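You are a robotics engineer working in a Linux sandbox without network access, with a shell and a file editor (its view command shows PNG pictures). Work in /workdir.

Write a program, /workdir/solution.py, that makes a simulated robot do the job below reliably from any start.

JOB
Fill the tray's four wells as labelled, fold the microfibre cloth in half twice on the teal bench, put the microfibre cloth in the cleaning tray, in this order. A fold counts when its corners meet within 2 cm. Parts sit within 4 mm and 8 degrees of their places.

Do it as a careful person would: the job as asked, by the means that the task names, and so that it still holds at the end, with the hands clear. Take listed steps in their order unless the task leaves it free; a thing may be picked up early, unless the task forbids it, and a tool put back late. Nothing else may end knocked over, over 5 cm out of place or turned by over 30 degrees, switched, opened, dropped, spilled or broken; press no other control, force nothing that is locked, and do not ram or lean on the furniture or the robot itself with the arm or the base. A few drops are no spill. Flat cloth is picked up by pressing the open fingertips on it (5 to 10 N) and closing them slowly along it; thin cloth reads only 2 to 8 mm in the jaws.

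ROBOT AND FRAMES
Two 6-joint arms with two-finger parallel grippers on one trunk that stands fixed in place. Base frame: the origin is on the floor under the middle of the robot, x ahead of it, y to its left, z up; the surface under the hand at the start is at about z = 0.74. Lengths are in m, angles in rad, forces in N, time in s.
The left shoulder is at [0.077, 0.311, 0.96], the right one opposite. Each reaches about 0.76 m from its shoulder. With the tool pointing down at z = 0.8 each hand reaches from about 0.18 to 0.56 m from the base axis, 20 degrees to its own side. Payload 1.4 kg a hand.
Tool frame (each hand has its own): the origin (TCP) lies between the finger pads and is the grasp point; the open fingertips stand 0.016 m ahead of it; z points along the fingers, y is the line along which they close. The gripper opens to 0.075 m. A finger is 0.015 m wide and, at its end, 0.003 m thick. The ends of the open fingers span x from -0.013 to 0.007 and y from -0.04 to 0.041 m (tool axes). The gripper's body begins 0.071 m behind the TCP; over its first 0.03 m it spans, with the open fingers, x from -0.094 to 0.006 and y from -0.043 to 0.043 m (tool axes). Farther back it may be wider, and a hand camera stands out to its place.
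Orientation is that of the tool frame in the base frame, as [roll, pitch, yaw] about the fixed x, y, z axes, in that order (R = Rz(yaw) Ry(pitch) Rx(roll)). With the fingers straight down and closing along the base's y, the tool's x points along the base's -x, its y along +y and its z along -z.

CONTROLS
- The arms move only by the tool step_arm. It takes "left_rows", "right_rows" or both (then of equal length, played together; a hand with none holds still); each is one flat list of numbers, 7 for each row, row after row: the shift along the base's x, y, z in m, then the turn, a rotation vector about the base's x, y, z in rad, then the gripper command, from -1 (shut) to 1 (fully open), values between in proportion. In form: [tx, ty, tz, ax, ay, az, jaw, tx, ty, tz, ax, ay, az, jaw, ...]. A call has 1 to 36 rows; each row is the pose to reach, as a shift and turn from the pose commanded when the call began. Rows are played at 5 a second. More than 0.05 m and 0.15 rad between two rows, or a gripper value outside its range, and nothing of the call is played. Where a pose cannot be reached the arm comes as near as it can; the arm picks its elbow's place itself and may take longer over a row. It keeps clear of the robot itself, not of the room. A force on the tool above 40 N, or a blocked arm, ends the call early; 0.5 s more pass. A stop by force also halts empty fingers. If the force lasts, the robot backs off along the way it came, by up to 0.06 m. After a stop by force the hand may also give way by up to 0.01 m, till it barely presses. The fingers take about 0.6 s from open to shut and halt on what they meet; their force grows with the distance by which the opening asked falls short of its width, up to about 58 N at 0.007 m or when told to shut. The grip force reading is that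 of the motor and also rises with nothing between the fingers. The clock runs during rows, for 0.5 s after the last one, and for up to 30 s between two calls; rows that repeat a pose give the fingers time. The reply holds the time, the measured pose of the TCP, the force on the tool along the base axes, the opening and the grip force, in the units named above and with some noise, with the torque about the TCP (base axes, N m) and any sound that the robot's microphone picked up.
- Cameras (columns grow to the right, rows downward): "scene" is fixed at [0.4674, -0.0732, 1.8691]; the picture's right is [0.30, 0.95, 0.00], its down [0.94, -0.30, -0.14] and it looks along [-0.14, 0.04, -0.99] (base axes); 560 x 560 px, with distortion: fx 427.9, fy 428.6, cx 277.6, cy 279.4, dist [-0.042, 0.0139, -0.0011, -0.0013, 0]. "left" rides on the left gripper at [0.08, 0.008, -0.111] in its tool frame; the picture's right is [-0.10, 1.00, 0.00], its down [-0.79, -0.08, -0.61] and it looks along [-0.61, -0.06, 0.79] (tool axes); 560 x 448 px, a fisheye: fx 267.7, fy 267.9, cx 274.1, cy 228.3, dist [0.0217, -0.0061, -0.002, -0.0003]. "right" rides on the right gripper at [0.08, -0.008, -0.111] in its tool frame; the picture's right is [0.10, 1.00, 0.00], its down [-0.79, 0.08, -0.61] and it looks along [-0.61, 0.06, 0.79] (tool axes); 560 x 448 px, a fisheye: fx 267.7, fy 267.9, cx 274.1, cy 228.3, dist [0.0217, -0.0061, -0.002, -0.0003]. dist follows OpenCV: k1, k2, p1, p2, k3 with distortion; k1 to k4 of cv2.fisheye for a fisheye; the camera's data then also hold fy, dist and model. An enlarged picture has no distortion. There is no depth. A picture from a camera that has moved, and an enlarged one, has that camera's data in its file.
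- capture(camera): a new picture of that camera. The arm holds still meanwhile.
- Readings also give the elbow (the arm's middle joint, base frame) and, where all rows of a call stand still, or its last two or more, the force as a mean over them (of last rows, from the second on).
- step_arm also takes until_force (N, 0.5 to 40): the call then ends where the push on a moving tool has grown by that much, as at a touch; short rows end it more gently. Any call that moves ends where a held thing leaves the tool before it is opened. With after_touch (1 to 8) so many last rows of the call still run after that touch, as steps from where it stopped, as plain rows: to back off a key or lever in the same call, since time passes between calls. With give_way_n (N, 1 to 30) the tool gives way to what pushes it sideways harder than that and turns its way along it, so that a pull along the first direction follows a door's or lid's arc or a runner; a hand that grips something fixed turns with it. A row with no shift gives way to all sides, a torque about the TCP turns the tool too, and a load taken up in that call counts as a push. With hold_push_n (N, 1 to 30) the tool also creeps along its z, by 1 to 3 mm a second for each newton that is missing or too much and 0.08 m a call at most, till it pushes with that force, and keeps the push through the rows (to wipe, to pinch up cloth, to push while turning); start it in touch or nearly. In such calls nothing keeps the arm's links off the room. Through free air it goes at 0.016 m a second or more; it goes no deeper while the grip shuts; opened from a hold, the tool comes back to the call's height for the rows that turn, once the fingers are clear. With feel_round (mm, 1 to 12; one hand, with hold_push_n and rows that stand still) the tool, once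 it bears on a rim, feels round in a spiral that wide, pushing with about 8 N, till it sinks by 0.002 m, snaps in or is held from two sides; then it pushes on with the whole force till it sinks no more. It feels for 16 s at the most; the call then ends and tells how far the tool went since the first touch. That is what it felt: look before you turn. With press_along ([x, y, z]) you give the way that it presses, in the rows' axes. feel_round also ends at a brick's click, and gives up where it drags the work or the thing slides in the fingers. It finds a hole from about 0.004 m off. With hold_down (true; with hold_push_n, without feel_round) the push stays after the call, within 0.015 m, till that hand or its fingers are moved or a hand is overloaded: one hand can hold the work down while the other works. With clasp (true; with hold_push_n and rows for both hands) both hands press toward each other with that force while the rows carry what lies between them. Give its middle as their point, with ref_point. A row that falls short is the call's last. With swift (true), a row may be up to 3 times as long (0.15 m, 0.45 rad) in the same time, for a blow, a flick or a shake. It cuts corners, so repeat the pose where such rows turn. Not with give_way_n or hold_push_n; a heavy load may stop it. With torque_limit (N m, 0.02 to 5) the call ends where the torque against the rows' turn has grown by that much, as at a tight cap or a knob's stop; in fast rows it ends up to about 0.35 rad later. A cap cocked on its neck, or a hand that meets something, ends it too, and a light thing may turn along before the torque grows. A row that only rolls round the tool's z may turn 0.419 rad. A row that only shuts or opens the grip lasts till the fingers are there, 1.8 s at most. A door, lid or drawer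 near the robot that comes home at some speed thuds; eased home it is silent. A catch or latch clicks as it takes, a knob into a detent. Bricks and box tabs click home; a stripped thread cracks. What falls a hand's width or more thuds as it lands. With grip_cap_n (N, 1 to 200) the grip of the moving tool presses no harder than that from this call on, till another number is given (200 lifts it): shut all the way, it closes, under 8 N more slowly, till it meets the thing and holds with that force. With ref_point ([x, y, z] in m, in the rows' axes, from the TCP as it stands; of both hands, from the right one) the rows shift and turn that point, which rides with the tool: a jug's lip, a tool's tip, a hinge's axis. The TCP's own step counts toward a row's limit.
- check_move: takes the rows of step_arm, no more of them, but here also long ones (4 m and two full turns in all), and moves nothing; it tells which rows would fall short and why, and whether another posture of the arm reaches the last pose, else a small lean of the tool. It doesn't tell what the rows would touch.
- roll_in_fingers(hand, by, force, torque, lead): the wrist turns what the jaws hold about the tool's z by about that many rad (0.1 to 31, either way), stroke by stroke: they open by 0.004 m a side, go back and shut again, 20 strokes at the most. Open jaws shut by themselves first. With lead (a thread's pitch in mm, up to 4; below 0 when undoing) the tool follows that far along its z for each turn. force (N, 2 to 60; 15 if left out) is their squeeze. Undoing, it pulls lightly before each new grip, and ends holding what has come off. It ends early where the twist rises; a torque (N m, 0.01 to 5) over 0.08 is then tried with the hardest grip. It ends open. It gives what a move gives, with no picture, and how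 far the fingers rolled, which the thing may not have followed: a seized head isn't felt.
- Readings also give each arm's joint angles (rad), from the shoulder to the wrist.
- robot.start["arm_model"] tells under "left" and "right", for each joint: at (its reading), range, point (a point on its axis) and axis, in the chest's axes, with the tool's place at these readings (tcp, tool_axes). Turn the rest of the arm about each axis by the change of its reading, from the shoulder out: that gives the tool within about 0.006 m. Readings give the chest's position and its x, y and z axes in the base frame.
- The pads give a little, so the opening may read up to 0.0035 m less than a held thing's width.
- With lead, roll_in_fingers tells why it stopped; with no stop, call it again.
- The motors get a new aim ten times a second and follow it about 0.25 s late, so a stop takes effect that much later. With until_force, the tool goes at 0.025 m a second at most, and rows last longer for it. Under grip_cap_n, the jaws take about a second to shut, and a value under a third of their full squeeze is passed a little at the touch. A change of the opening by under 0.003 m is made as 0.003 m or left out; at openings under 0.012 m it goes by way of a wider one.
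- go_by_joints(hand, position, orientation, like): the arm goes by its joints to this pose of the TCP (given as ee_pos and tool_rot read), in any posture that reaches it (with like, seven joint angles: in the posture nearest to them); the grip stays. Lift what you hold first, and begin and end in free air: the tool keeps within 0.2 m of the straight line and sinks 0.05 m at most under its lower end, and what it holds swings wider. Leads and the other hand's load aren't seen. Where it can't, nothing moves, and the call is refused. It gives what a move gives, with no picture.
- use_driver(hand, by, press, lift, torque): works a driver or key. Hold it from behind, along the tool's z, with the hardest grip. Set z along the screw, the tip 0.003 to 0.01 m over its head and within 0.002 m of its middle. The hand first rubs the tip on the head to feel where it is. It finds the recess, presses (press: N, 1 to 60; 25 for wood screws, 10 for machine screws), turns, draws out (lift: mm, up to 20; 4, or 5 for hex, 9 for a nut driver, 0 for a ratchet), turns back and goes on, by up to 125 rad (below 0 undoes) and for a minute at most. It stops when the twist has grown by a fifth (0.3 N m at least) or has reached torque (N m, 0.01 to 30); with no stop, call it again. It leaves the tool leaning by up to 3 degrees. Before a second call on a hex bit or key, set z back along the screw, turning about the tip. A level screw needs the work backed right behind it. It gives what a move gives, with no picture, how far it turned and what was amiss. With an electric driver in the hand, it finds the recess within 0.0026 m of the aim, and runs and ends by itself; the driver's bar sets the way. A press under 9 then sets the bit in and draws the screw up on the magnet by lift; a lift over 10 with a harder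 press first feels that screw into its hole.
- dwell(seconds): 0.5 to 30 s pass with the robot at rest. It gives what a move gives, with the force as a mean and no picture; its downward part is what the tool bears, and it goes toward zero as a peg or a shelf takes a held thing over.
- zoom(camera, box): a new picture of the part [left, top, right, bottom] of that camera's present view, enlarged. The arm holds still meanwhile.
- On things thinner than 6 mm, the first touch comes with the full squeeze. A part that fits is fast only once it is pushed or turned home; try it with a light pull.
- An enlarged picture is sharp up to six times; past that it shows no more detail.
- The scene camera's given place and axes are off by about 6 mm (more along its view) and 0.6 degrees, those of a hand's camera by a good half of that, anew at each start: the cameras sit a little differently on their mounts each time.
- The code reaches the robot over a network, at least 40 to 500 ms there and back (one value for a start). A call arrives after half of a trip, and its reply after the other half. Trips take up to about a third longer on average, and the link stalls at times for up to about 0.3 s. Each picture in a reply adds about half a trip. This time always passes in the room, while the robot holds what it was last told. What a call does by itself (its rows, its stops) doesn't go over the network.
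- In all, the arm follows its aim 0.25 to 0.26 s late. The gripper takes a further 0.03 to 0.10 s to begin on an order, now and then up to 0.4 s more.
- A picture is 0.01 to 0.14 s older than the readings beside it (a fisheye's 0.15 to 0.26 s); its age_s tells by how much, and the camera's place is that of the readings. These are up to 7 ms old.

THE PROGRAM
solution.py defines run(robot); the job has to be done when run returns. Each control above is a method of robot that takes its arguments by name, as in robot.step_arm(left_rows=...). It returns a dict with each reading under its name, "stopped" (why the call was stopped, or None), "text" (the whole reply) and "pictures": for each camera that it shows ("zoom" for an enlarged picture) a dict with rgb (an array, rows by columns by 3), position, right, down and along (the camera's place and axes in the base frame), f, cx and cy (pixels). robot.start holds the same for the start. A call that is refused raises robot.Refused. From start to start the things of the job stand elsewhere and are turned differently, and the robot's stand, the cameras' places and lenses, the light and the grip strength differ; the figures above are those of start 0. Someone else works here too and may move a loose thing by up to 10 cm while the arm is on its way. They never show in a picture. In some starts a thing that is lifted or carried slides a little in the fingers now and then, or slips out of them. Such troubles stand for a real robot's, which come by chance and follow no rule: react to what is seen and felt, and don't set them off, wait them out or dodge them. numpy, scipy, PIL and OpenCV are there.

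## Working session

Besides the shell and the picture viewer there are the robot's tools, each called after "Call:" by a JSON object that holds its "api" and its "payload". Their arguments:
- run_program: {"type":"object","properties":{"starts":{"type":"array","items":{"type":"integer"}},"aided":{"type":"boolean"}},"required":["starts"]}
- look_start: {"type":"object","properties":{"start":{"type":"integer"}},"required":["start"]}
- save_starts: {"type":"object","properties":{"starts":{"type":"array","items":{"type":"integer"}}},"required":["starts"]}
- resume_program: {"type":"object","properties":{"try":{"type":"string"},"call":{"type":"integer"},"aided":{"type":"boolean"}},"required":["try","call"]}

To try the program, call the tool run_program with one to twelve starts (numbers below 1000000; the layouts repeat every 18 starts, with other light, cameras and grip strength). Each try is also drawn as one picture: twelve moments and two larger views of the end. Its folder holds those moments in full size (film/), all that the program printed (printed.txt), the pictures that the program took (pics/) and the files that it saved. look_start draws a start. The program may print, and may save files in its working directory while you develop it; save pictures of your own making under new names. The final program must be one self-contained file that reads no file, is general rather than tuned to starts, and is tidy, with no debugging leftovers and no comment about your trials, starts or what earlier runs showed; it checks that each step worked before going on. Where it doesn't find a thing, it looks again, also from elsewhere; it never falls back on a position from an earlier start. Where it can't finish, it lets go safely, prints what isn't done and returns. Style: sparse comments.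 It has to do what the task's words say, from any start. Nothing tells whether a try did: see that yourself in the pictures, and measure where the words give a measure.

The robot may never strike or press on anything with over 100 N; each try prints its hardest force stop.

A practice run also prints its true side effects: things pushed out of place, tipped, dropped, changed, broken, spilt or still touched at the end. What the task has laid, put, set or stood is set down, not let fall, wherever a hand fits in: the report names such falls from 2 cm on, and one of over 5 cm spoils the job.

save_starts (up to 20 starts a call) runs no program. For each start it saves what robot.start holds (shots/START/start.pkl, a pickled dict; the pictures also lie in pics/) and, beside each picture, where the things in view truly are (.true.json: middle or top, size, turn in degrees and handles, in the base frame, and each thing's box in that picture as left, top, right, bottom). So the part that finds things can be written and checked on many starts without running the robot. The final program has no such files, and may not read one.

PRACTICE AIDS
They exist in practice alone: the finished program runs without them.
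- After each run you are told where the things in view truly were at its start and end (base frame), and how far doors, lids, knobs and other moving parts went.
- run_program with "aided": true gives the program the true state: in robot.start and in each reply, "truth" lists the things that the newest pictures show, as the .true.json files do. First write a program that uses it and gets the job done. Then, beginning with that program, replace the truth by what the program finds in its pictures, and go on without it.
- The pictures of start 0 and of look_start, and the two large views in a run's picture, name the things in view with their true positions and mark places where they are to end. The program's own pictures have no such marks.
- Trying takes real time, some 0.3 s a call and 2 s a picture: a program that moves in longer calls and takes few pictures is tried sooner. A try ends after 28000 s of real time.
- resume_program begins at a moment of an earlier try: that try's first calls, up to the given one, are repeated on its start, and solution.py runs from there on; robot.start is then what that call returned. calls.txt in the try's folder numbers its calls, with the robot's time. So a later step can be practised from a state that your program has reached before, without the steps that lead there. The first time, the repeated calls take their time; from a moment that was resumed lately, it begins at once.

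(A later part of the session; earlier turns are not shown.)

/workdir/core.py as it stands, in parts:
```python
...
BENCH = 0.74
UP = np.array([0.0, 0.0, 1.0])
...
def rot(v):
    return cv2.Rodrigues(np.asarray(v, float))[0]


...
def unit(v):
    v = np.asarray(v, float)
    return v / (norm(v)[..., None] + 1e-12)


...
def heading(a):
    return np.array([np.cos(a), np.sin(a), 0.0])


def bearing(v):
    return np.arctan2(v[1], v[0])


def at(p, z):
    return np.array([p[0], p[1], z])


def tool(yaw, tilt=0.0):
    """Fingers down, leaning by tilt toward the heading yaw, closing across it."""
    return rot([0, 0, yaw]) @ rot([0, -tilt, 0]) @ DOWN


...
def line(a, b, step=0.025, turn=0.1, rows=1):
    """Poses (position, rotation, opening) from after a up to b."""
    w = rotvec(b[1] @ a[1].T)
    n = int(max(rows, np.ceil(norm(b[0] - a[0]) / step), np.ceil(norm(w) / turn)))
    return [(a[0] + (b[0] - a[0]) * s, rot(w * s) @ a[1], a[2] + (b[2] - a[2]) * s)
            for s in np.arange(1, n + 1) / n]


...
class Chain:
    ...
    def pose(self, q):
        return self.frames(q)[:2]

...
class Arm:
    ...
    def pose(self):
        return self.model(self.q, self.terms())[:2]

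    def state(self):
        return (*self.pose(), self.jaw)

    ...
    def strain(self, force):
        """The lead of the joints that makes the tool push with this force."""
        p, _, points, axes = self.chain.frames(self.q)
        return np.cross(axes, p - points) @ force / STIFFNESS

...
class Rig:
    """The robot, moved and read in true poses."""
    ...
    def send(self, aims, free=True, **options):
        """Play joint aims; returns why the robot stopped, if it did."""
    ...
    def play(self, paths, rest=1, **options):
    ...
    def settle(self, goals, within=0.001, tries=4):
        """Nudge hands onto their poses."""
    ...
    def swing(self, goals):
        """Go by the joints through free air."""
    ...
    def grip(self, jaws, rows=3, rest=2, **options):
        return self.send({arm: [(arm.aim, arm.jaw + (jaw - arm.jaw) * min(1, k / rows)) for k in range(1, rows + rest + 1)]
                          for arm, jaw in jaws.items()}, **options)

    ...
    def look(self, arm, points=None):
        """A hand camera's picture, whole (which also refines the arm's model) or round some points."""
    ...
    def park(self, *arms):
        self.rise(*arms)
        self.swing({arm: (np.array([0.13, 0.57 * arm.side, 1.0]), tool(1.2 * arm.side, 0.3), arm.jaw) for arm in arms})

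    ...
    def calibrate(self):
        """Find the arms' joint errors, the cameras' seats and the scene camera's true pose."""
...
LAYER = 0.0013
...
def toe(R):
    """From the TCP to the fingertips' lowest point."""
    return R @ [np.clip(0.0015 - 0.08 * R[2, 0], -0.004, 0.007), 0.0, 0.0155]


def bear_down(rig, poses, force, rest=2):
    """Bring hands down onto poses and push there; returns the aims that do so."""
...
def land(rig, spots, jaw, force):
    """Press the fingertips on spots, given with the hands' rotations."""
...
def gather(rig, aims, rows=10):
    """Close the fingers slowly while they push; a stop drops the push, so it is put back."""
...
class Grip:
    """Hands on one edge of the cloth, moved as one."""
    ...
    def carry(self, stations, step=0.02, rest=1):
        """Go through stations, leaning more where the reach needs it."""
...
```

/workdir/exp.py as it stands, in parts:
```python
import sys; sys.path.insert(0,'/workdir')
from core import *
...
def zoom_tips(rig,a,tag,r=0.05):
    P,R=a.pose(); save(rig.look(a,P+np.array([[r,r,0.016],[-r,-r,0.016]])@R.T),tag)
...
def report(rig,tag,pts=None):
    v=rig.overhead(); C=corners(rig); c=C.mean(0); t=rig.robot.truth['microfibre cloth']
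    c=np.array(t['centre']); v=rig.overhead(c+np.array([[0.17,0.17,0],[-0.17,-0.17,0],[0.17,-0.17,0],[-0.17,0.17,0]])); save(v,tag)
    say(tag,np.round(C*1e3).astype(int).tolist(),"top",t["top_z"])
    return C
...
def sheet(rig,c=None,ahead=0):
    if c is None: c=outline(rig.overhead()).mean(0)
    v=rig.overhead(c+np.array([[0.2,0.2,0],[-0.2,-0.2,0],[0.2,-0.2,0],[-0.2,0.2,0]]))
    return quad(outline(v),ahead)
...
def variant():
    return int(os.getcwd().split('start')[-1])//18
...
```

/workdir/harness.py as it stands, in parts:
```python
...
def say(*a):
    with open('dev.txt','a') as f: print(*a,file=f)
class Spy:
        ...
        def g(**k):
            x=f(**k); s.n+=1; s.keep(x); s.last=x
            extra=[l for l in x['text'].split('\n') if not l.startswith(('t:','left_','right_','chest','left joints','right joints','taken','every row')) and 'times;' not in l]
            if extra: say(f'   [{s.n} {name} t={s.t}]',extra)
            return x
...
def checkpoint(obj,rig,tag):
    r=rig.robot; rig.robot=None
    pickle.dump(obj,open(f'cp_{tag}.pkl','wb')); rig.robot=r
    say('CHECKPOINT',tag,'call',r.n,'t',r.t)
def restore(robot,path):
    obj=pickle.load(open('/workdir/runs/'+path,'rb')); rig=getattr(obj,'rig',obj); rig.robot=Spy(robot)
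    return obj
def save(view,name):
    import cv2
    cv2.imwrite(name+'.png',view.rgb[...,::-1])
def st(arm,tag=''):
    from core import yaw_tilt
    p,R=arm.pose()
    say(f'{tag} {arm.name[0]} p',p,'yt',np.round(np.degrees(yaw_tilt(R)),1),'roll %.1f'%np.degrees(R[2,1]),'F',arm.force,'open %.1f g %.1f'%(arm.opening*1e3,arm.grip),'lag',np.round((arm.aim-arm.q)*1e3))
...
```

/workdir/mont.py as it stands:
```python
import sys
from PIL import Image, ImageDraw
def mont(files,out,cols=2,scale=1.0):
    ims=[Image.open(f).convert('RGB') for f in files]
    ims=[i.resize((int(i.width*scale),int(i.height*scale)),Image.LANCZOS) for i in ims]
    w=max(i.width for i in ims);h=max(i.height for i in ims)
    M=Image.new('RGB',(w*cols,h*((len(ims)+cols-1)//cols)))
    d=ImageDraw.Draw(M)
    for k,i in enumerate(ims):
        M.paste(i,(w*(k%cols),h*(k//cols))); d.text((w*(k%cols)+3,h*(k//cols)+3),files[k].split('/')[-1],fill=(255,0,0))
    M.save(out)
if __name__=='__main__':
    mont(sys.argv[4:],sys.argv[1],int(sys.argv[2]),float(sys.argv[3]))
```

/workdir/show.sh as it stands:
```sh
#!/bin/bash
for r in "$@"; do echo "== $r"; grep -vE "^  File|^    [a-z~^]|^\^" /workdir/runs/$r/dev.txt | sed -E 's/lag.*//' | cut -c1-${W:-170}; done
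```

```bash
cd /workdir && cat > solution.py <<'EOF'
import sys; sys.path.insert(0,'/workdir')
from exp import *
from core import *
d=np.radians
@guarded
def run(robot):
    rig=Rig(Spy(robot)); rig.calibrate(); rig.park(*rig.arms)
    L,Rr=rig.arms; w={1:0.042,2:0.055}[variant()]
    nl,nr,fr,fl=sheet(rig)
    ey=unit(nl-nr); ex=np.cross(ey,UP); yaw=bearing(ex); k=0.009+w/2
    G={L:(nl+k*ex-0.02*ey,tool(yaw-d(80),d(-15))),Rr:(nr+k*ex+0.02*ey,tool(yaw+d(90),d(30)))}
    rig.swing({a:(at(g[0],0.89),g[1],w) for a,g in G.items()})
    aims=land(rig,G,w,7)
    inner={a:a.pose()[0]+toe(a.pose()[1])+a.pose()[1][:,1]*np.sign(a.pose()[1][:,1]@ex)*w/2 for a in G}
    rel={a:rot(-yaw*UP)@(inner[a]-c) for a,c in ((L,nl),(Rr,nr))}
    gather(rig,aims); rig.grip({a:0 for a in G},1,2,free=False)
    for a in G: st(a,'shut'); zoom_tips(rig,a,'p'+a.name[0],0.04)
    if min(a.opening for a in G)<0.001: return
    pair=Grip(rig,rig.arms,yaw); m=pair.station[:3]; checkpoint((rig,pair,rel),rig,'pinch')
    phi=d(-43); f=heading(phi); e=np.array([0.485,0.065,BENCH])-0.079*f; H=0.315-0.009-w
    S=lambda s,h,r=0: np.r_[e+s*f+h*UP,phi,d(r)]
    pair.carry([np.r_[m+0.04*UP,yaw,0],np.r_[m+0.04*ex+0.15*UP,yaw,0],np.r_[at(e-0.02*f,BENCH+H+0.025),yaw/2,0],S(-0.01,H+0.025)],0.025); report(rig,'a1')
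    pair.carry([S(0.02,H-0.005),S(0.16,H-0.135,20),S(0.13,H-0.15,15),S(0.095,0.08,8)]); C=report(rig,'a2')
    for a in G: save(rig.look(a),'h'+a.name[0])
    checkpoint((rig,pair,rel),rig,'mid')
    ey=unit(C[3]-C[2]); ex=np.cross(ey,UP); yaw=bearing(ex); T=rot(yaw*UP)
    goal=at((C[3]+T@rel[L]+C[2]+T@rel[Rr])/2,BENCH+2*LAYER)
    pair.carry([np.r_[goal+0.012*ex+0.04*UP,yaw,0],np.r_[goal+0.008*UP,yaw,0]],0.012); report(rig,'a3')
    poses=pair.poses(np.r_[goal,yaw,0]); rig.settle({a:(p+0.006*UP,R) for a,(p,R) in poses.items()},0.0015,2)
    aims=bear_down(rig,poses,5)
    for a in G: say('off',np.round(T.T@(a.pose()[0]-poses[a][0])*1e3,1),a.force); zoom_tips(rig,a,'l'+a.name[0],0.05)
    paths={}
    for a in G:
        p,R=a.pose(); out=-R[:,1]*np.sign(R[:,1]@ex)
        paths[a]=[(q+a.strain(-5*UP),j) for q,j in a.aims(line((p,R,0.002),(p+out*w/2,R,w+0.002),rows=8))]; paths[a]+=paths[a][-1:]*3
    rig.send(paths,free=False)
    for a in G: zoom_tips(rig,a,'o'+a.name[0],0.05)
    report(rig,'a4')
    rig.play({a:line(a.state(),(a.pose()[0]+0.04*UP,a.pose()[1],a.jaw),0.01) for a in G})
    rig.park(*G); C=report(rig,'a5'); say('err',np.round(T.T@(C[0]-C[3])*1e3),np.round(T.T@(C[1]-C[2])*1e3))
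    checkpoint(rig,rig,'f1')
EOF
```

```text
(no output)
```

Call:
{"api": "run_program", "payload": {"starts": [22,40,28,46], "aided": true}}

```text
start 22: the program ran to its end; ended at 131 s after 71 calls; force stops 0; side effects: none; picture: runs/023_start22/film.png
truly, at the start (base frame, m): air blower middle [0.396, 0.413, 0.792], turned -144.0 degrees; screen cleaner middle [0.246, 0.412, 0.794], turned 70.0 degrees; dust brush middle [0.322, 0.306, 0.781], turned 153.0 degrees; swab tube middle [0.263, 0.275, 0.779], turned -58.0 degrees; microfibre cloth middle [0.447, 0.114, 0.742], its own corners [[0.288, 0.27, 0.741], [0.288, -0.043, 0.741], [0.607, -0.039, 0.741], [0.604, 0.266, 0.741]], 98% lying open; teal bench top [0.498, -0.225, 0.74], turned -90.0 degrees; tray top [0.313, -0.215, 0.744], turned -90.0 degrees; cleaning tray middle [0.35, -0.215, 0.754], turned -90.0 degrees
truly, at the end (base frame, m): air blower middle [0.396, 0.413, 0.792], turned -144.0 degrees; screen cleaner middle [0.246, 0.412, 0.794], turned 70.0 degrees; dust brush middle [0.322, 0.306, 0.781], turned 153.0 degrees; swab tube middle [0.263, 0.275, 0.779], turned -58.0 degrees; microfibre cloth middle [0.469, 0.074, 0.745], its own corners [[0.551, 0.214, 0.743], [0.319, 0.017, 0.743], [0.293, 0.041, 0.741], [0.529, 0.238, 0.741]], 51% lying open; teal bench top [0.498, -0.225, 0.74], turned -90.0 degrees; tray top [0.313, -0.215, 0.744], turned -90.0 degrees; bridge bar middle [0.214, -0.615, 0.745], turned -90.0 degrees; thumb nut middle [0.27, -0.615, 0.747], turned 0.0 degrees; white phone middle [0.283, -0.49, 0.745], turned -90.0 degrees; thumb nut middle [0.328, -0.615, 0.747], turned 0.0 degrees; pressure plate middle [0.283, -0.74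, 0.748], turned -90.0 degrees; green pad middle [0.423, -0.45, 0.744], turned 0.0 degrees; red pad middle [0.423, -0.78, 0.744], turned 0.0 degrees

start 40: the program ran to its end; ended at 102 s after 69 calls; force stops 0; side effects: none; picture: runs/023_start40/film.png
truly, at the start (base frame, m): air blower middle [0.396, 0.413, 0.792], turned -144.0 degrees; screen cleaner middle [0.246, 0.412, 0.794], turned 70.0 degrees; dust brush middle [0.322, 0.306, 0.781], turned 153.0 degrees; swab tube middle [0.263, 0.275, 0.779], turned -58.0 degrees; microfibre cloth middle [0.447, 0.114, 0.742], its own corners [[0.288, 0.27, 0.741], [0.288, -0.043, 0.741], [0.607, -0.039, 0.741], [0.604, 0.266, 0.741]], 98% lying open; teal bench top [0.498, -0.225, 0.74], turned -90.0 degrees; tray top [0.313, -0.215, 0.744], turned -90.0 degrees; cleaning tray middle [0.35, -0.215, 0.754], turned -90.0 degrees
truly, at the end (base frame, m): air blower middle [0.396, 0.413, 0.792], turned -144.0 degrees; screen cleaner middle [0.246, 0.412, 0.794], turned 70.0 degrees; dust brush middle [0.322, 0.306, 0.781], turned 153.0 degrees; swab tube middle [0.263, 0.275, 0.779], turned -58.0 degrees; microfibre cloth middle [0.466, 0.061, 0.745], its own corners [[0.537, 0.203, 0.751], [0.335, -0.013, 0.743], [0.296, 0.009, 0.741], [0.498, 0.232, 0.741]], 50% lying open; teal bench top [0.498, -0.225, 0.74], turned -90.0 degrees; tray top [0.313, -0.215, 0.744], turned -90.0 degrees; bridge bar middle [0.214, -0.615, 0.745], turned -90.0 degrees; thumb nut middle [0.27, -0.615, 0.747], turned 0.0 degrees; white phone middle [0.283, -0.49, 0.745], turned -90.0 degrees; thumb nut middle [0.328, -0.615, 0.747], turned 0.0 degrees; pressure plate middle [0.283, -0.74, 0.748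], turned -90.0 degrees; green pad middle [0.423, -0.45, 0.744], turned 0.0 degrees; red pad middle [0.423, -0.78, 0.744], turned 0.0 degrees

start 28: the program ran to its end; ended at 113 s after 70 calls; force stops 0; side effects: none; picture: runs/023_start28/film.png
truly, at the start (base frame, m): air blower middle [0.205, 0.399, 0.792], turned -126.0 degrees; screen cleaner middle [0.426, 0.351, 0.794], turned -79.0 degrees; dust brush middle [0.328, 0.337, 0.781], turned 8.0 degrees; swab tube middle [0.248, 0.232, 0.779], turned -112.0 degrees; microfibre cloth middle [0.441, 0.057, 0.742], its own corners [[0.249, 0.17, 0.741], [0.324, -0.133, 0.741], [0.633, -0.053, 0.741], [0.557, 0.242, 0.741]], 99% lying open; teal bench top [0.498, -0.275, 0.74], turned -90.0 degrees; tray top [0.313, -0.265, 0.744], turned -90.0 degrees; cleaning tray middle [0.35, -0.265, 0.754], turned -90.0 degrees
truly, at the end (base frame, m): air blower middle [0.205, 0.399, 0.792], turned -126.0 degrees; screen cleaner middle [0.426, 0.351, 0.794], turned -79.0 degrees; dust brush middle [0.328, 0.337, 0.781], turned 8.0 degrees; swab tube middle [0.248, 0.232, 0.779], turned -112.0 degrees; microfibre cloth middle [0.461, 0.077, 0.745], its own corners [[0.534, 0.223, 0.747], [0.327, -0.002, 0.743], [0.32, -0.003, 0.741], [0.525, 0.23, 0.741]], 47% lying open; teal bench top [0.498, -0.275, 0.74], turned -90.0 degrees; tray top [0.313, -0.265, 0.744], turned -90.0 degrees; bridge bar middle [0.214, -0.665, 0.745], turned -90.0 degrees; white phone middle [0.283, -0.54, 0.745], turned -90.0 degrees; thumb nut middle [0.27, -0.665, 0.747], turned 0.0 degrees; thumb nut middle [0.328, -0.665, 0.747], turned 0.0 degrees; pressure plate middle [0.283, -0.79, 0.748], turned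 -90.0 degrees; green pad middle [0.423, -0.5, 0.744], turned 0.0 degrees

start 46: the program ran to its end; ended at 128 s after 70 calls; force stops 0; side effects: none; picture: runs/023_start46/film.png
truly, at the start (base frame, m): air blower middle [0.205, 0.399, 0.792], turned -126.0 degrees; screen cleaner middle [0.426, 0.351, 0.794], turned -79.0 degrees; dust brush middle [0.328, 0.337, 0.781], turned 8.0 degrees; swab tube middle [0.248, 0.232, 0.779], turned -112.0 degrees; microfibre cloth middle [0.441, 0.057, 0.742], its own corners [[0.249, 0.17, 0.741], [0.324, -0.133, 0.741], [0.633, -0.053, 0.741], [0.557, 0.242, 0.741]], 99% lying open; teal bench top [0.498, -0.275, 0.74], turned -90.0 degrees; tray top [0.313, -0.265, 0.744], turned -90.0 degrees; cleaning tray middle [0.35, -0.265, 0.754], turned -90.0 degrees
truly, at the end (base frame, m): air blower middle [0.205, 0.399, 0.792], turned -126.0 degrees; screen cleaner middle [0.426, 0.351, 0.794], turned -79.0 degrees; dust brush middle [0.328, 0.337, 0.781], turned 8.0 degrees; swab tube middle [0.248, 0.232, 0.779], turned -112.0 degrees; microfibre cloth middle [0.476, 0.083, 0.744], its own corners [[0.565, 0.207, 0.747], [0.345, -0.001, 0.743], [0.325, 0.022, 0.741], [0.561, 0.218, 0.741]], 51% lying open; teal bench top [0.498, -0.275, 0.74], turned -90.0 degrees; tray top [0.313, -0.265, 0.744], turned -90.0 degrees; bridge bar middle [0.214, -0.665, 0.745], turned -90.0 degrees; white phone middle [0.283, -0.54, 0.745], turned -90.0 degrees; thumb nut middle [0.27, -0.665, 0.747], turned 0.0 degrees; thumb nut middle [0.328, -0.665, 0.747], turned 0.0 degrees; pressure plate middle [0.283, -0.79, 0.748], turned -90.0 degrees; green pad middle [0.423, -0.5, 0.744], turned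 0.0 degrees
```

```bash
cd /workdir && ./show.sh 023_start22 023_start28 | grep -v CHECK; grep -hE "^(err|off|   \[)" runs/023_start{40,46}/dev.txt | cut -c1-140; python - <<'EOF'
import sys; sys.path.insert(0,'/workdir')
from mont import mont
mont([f'runs/023_start{s}/{n}.png' for s in (22,28) for n in ('a2','hl','hr','a5','ll','lr','ol','or')],'/workdir/tmp/a.png',4,0.55)
EOF
```

```text
== 023_start22
shut l p [0.3181 0.2495 0.7594] yt [-80.6 -15.1] roll 0.0 F [ 1.6  0.4 14.2] open 2.3 g 56.9 
shut r p [ 0.3179 -0.0223  0.7612] yt [90.1 30.6] roll 0.3 F [-2.5 -0.3 15.8] open 2.1 g 57.0 
a1 [[526, 241, 1019], [313, 23, 1009], [320, 8, 755], [541, 232, 763]] top 1.046
a2 [[598, 174, 811], [389, -55, 799], [309, 14, 741], [545, 225, 741]] top 0.838
a3 [[574, 195, 747], [342, -15, 742], [308, 16, 741], [545, 225, 741]] top 0.772
off [4.  0.2 2. ] [-3.5  2.6  6.3]
off [-0.5 -0.1  1.5] [-3.5 -3.   7.9]
a4 [[551, 213, 743], [320, 16, 742], [293, 41, 741], [530, 237, 741]] top 0.769
a5 [[551, 214, 743], [319, 17, 743], [293, 41, 741], [529, 238, 741]] top 0.77
err [33.  0.  2.] [35.  3.  2.]
== 023_start28
shut l p [0.2824 0.1577 0.7579] yt [-67.  -15.2] roll 0.4 F [-0.9 -1.8 12.7] open 2.7 g 19.9 
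shut r p [ 0.3483 -0.107   0.7581] yt [104.3  30.8] roll 0.1 F [-0.7 -1.3 12.1] open 2.7 g 15.4 
a1 [[521, 248, 1018], [308, 26, 1010], [322, 7, 754], [528, 241, 764]] top 1.044
a2 [[591, 180, 799], [388, -50, 803], [321, -5, 741], [534, 226, 741]] top 0.833
a3 [[565, 206, 746], [355, -23, 743], [321, -5, 741], [534, 226, 741]] top 0.771
off [-2.1 -2.7 -0.4] [-3.2  1.9  5.8]
off [-0.3  0.5 -0.2] [-0.2 -0.2  9.8]
a4 [[535, 221, 749], [330, 4, 745], [321, -3, 741], [526, 230, 741]] top 0.765
a5 [[534, 223, 747], [327, -2, 743], [320, -3, 741], [525, 230, 741]] top 0.766
err [11.  1.  6.] [4. 5. 2.]
off [3.  0.9 3. ] [-5.7  1.8  7. ]
off [0.5 2.8 1.5] [-1.7 -2.8  7.2]
err [48.  4. 10.] [44.  9.  2.]
off [ 4.  -2.2  0.3] [-2.2  0.5  3.3]
off [-0.5 -1.1 -0.3] [0.5 1.3 8.3]
err [11. -4.  6.] [30.  0.  2.]
```

View /workdir/tmp/a.png

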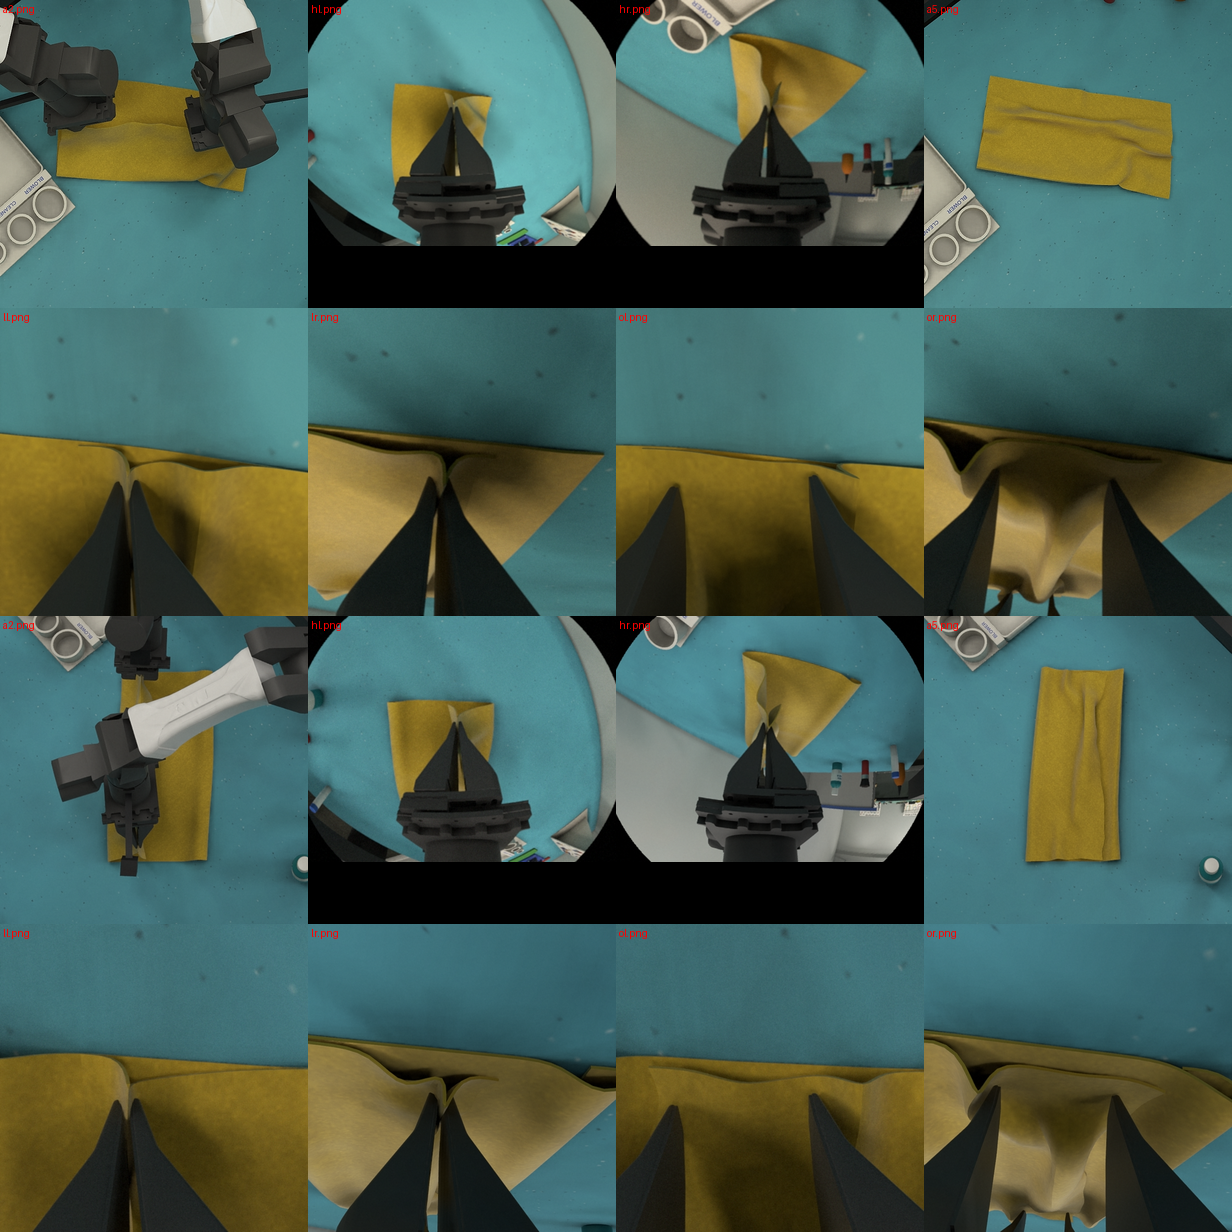

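```bash
cd /workdir && cat > solution.py <<'EOF'
import sys; sys.path.insert(0,'/workdir')
from exp import *
from core import *
d=np.radians
@guarded
def run(robot):
    rig=restore(robot,'016_start1/cp_f1.pkl')
    L,Rr=rig.arms; w=0.074
    C=report(rig,'a0')
    ey=unit(C[3]-C[2]); ex=np.cross(ey,UP); yaw=bearing(ex)
    G={Rr:(at((C[2]+C[3])/2-0.08*ex,BENCH+2*LAYER),tool(yaw,d(12)))}
    rig.swing({a:(at(g[0],0.89),g[1],w) for a,g in G.items()})
    aims=land(rig,G,w,9); st(Rr,'press')
    for j in (0.06,0.04,0.02,0):
        rig.send({Rr:[(aims[Rr],Rr.opening+(j-Rr.opening)*min(1,k/5)) for k in range(0,8)]},free=False); st(Rr); report(rig,'b%d'%(j*1e3)); save(rig.look(Rr),'h%d'%(j*1e3))
    gather(rig,aims,3)
    pair=Grip(rig,[Rr],yaw-np.pi/2); m=pair.station[:3]
    pair.carry([np.r_[m+0.07*UP,yaw-np.pi/2,0]]); report(rig,'c0'); save(rig.look(Rr),'i0')
    pair.carry([np.r_[m+0.15*UP-0.03*ey,yaw-np.pi/2,0]]); report(rig,'c1'); save(rig.look(Rr),'i1')
EOF
```

```text
(no output)
```

Call:
{"api": "resume_program", "payload": {"try": "016_start1", "call": 71, "aided": true}}

```text
start 1: the program ran to its end; ended at 181 s after 30 calls; force stops 0; side effects: ct cloth is still touched; picture: runs/024_start1/film.png
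truly, at the start (base frame, m): air blower middle [0.397, 0.367, 0.792], turned -165.0 degrees; screen cleaner middle [0.509, 0.387, 0.794], turned -177.0 degrees; dust brush middle [0.598, 0.407, 0.781], turned 33.0 degrees; swab tube middle [0.481, 0.241, 0.779], turned -53.0 degrees; microfibre cloth middle [0.521, 0.056, 0.742], its own corners [[0.339, 0.185, 0.741], [0.389, -0.124, 0.741], [0.703, -0.069, 0.741], [0.652, 0.231, 0.741]], 99% lying open; teal bench top [0.598, -0.275, 0.74], turned -90.0 degrees; tray top [0.413, -0.265, 0.744], turned -90.0 degrees; cleaning tray middle [0.45, -0.265, 0.754], turned -90.0 degrees
truly, at the end (base frame, m): air blower middle [0.397, 0.367, 0.792], turned -165.0 degrees; screen cleaner middle [0.509, 0.387, 0.794], turned -177.0 degrees; dust brush middle [0.598, 0.407, 0.781], turned 33.0 degrees; swab tube middle [0.481, 0.241, 0.779], turned -53.0 degrees; microfibre cloth middle [0.42, 0.026, 0.826], its own corners [[0.475, 0.056, 0.754], [0.49, 0.01, 0.768], [0.484, 0.007, 0.741], [0.481, 0.035, 0.741]], 9% lying open; teal bench top [0.598, -0.275, 0.74], turned -90.0 degrees; tray top [0.413, -0.265, 0.744], turned -90.0 degrees; cleaning tray middle [0.45, -0.265, 0.754], turned -90.0 degrees
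```

```bash
cd /workdir; ls; cat runs/024_start1/dev.txt; wc -l src/*.py exp.py harness.py; cat solution.py
```

```text
__pycache__
build.sh
core.py
dev.py
exp.py
harness.py
mont.py
pics
runs
shots
show.sh
solution.py
src
start0
tmp
vis.py
a0 [[474, 209, 760], [504, -96, 757], [508, -105, 741], [477, 209, 741]] top 0.76
press r p [0.4159 0.0464 0.761 ] yt [ 5.9 11.9] roll 0.0 F [-3.2 -5.5 12. ] open 73.8 g 0.1 lag [  7.  84.  19. -11.  23.  16.]
 r p [0.4155 0.0503 0.7607] yt [ 6.  12.1] roll 0.4 F [-1.5 -2.1 12.1] open 59.2 g 1.4 lag [ 4. 81. 23. -5. 26. 12.]
b60 [[473, 210, 760], [499, -88, 757], [504, -99, 741], [477, 210, 741]] top 0.76
 r p [0.416  0.05   0.7598] yt [ 6.  11.9] roll 0.3 F [-3.1 -4.2 12.2] open 39.9 g 1.8 lag [ 3. 78. 28. -7. 26. 11.]
b40 [[470, 203, 759], [499, -79, 756], [501, -90, 741], [474, 203, 741]] top 0.769
 r p [0.4164 0.0498 0.759 ] yt [ 6.1 11.8] roll 0.1 F [-2.8 -3.4 12.4] open 20.3 g 3.2 lag [ 2. 77. 30. -7. 25. 10.]
b20 [[470, 194, 760], [498, -70, 755], [501, -84, 741], [475, 199, 741]] top 0.774
   [18 step_arm t=166.8] ['stopped in row 2 (right hand): the held thing left the tool; the commanded pose is now the measured one']
 r p [0.418  0.0498 0.7599] yt [ 6.  12.1] roll 0.0 F [-0.7  0.   3.4] open 15.8 g 2.0 lag [0. 0. 0. 0. 0. 0.]
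b0 [[470, 193, 760], [498, -70, 756], [501, -84, 741], [475, 199, 741]] top 0.774
c0 [[480, 156, 759], [497, -46, 757], [501, -64, 741], [479, 168, 741]] top 0.816
c1 [[474, 58, 754], [490, 9, 768], [484, 6, 741], [481, 35, 741]] top 0.908
  140 src/10_base.py
  192 src/20_cam.py
  371 src/30_arm.py
   52 src/60_sheet.py
   80 src/70_fold.py
  120 exp.py
   33 harness.py
  988 total
import sys; sys.path.insert(0,'/workdir')
from exp import *
from core import *
d=np.radians
@guarded
def run(robot):
    rig=restore(robot,'016_start1/cp_f1.pkl')
    L,Rr=rig.arms; w=0.074
    C=report(rig,'a0')
    ey=unit(C[3]-C[2]); ex=np.cross(ey,UP); yaw=bearing(ex)
    G={Rr:(at((C[2]+C[3])/2-0.08*ex,BENCH+2*LAYER),tool(yaw,d(12)))}
    rig.swing({a:(at(g[0],0.89),g[1],w) for a,g in G.items()})
    aims=land(rig,G,w,9); st(Rr,'press')
    for j in (0.06,0.04,0.02,0):
        rig.send({Rr:[(aims[Rr],Rr.opening+(j-Rr.opening)*min(1,k/5)) for k in range(0,8)]},free=False); st(Rr); report(rig,'b%d'%(j*1e3)); save(rig.look(Rr),'h%d'%(j*1e3))
    gather(rig,aims,3)
    pair=Grip(rig,[Rr],yaw-np.pi/2); m=pair.station[:3]
    pair.carry([np.r_[m+0.07*UP,yaw-np.pi/2,0]]); report(rig,'c0'); save(rig.look(Rr),'i0')
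    pair.carry([np.r_[m+0.15*UP-0.03*ey,yaw-np.pi/2,0]]); report(rig,'c1'); save(rig.look(Rr),'i1')
```

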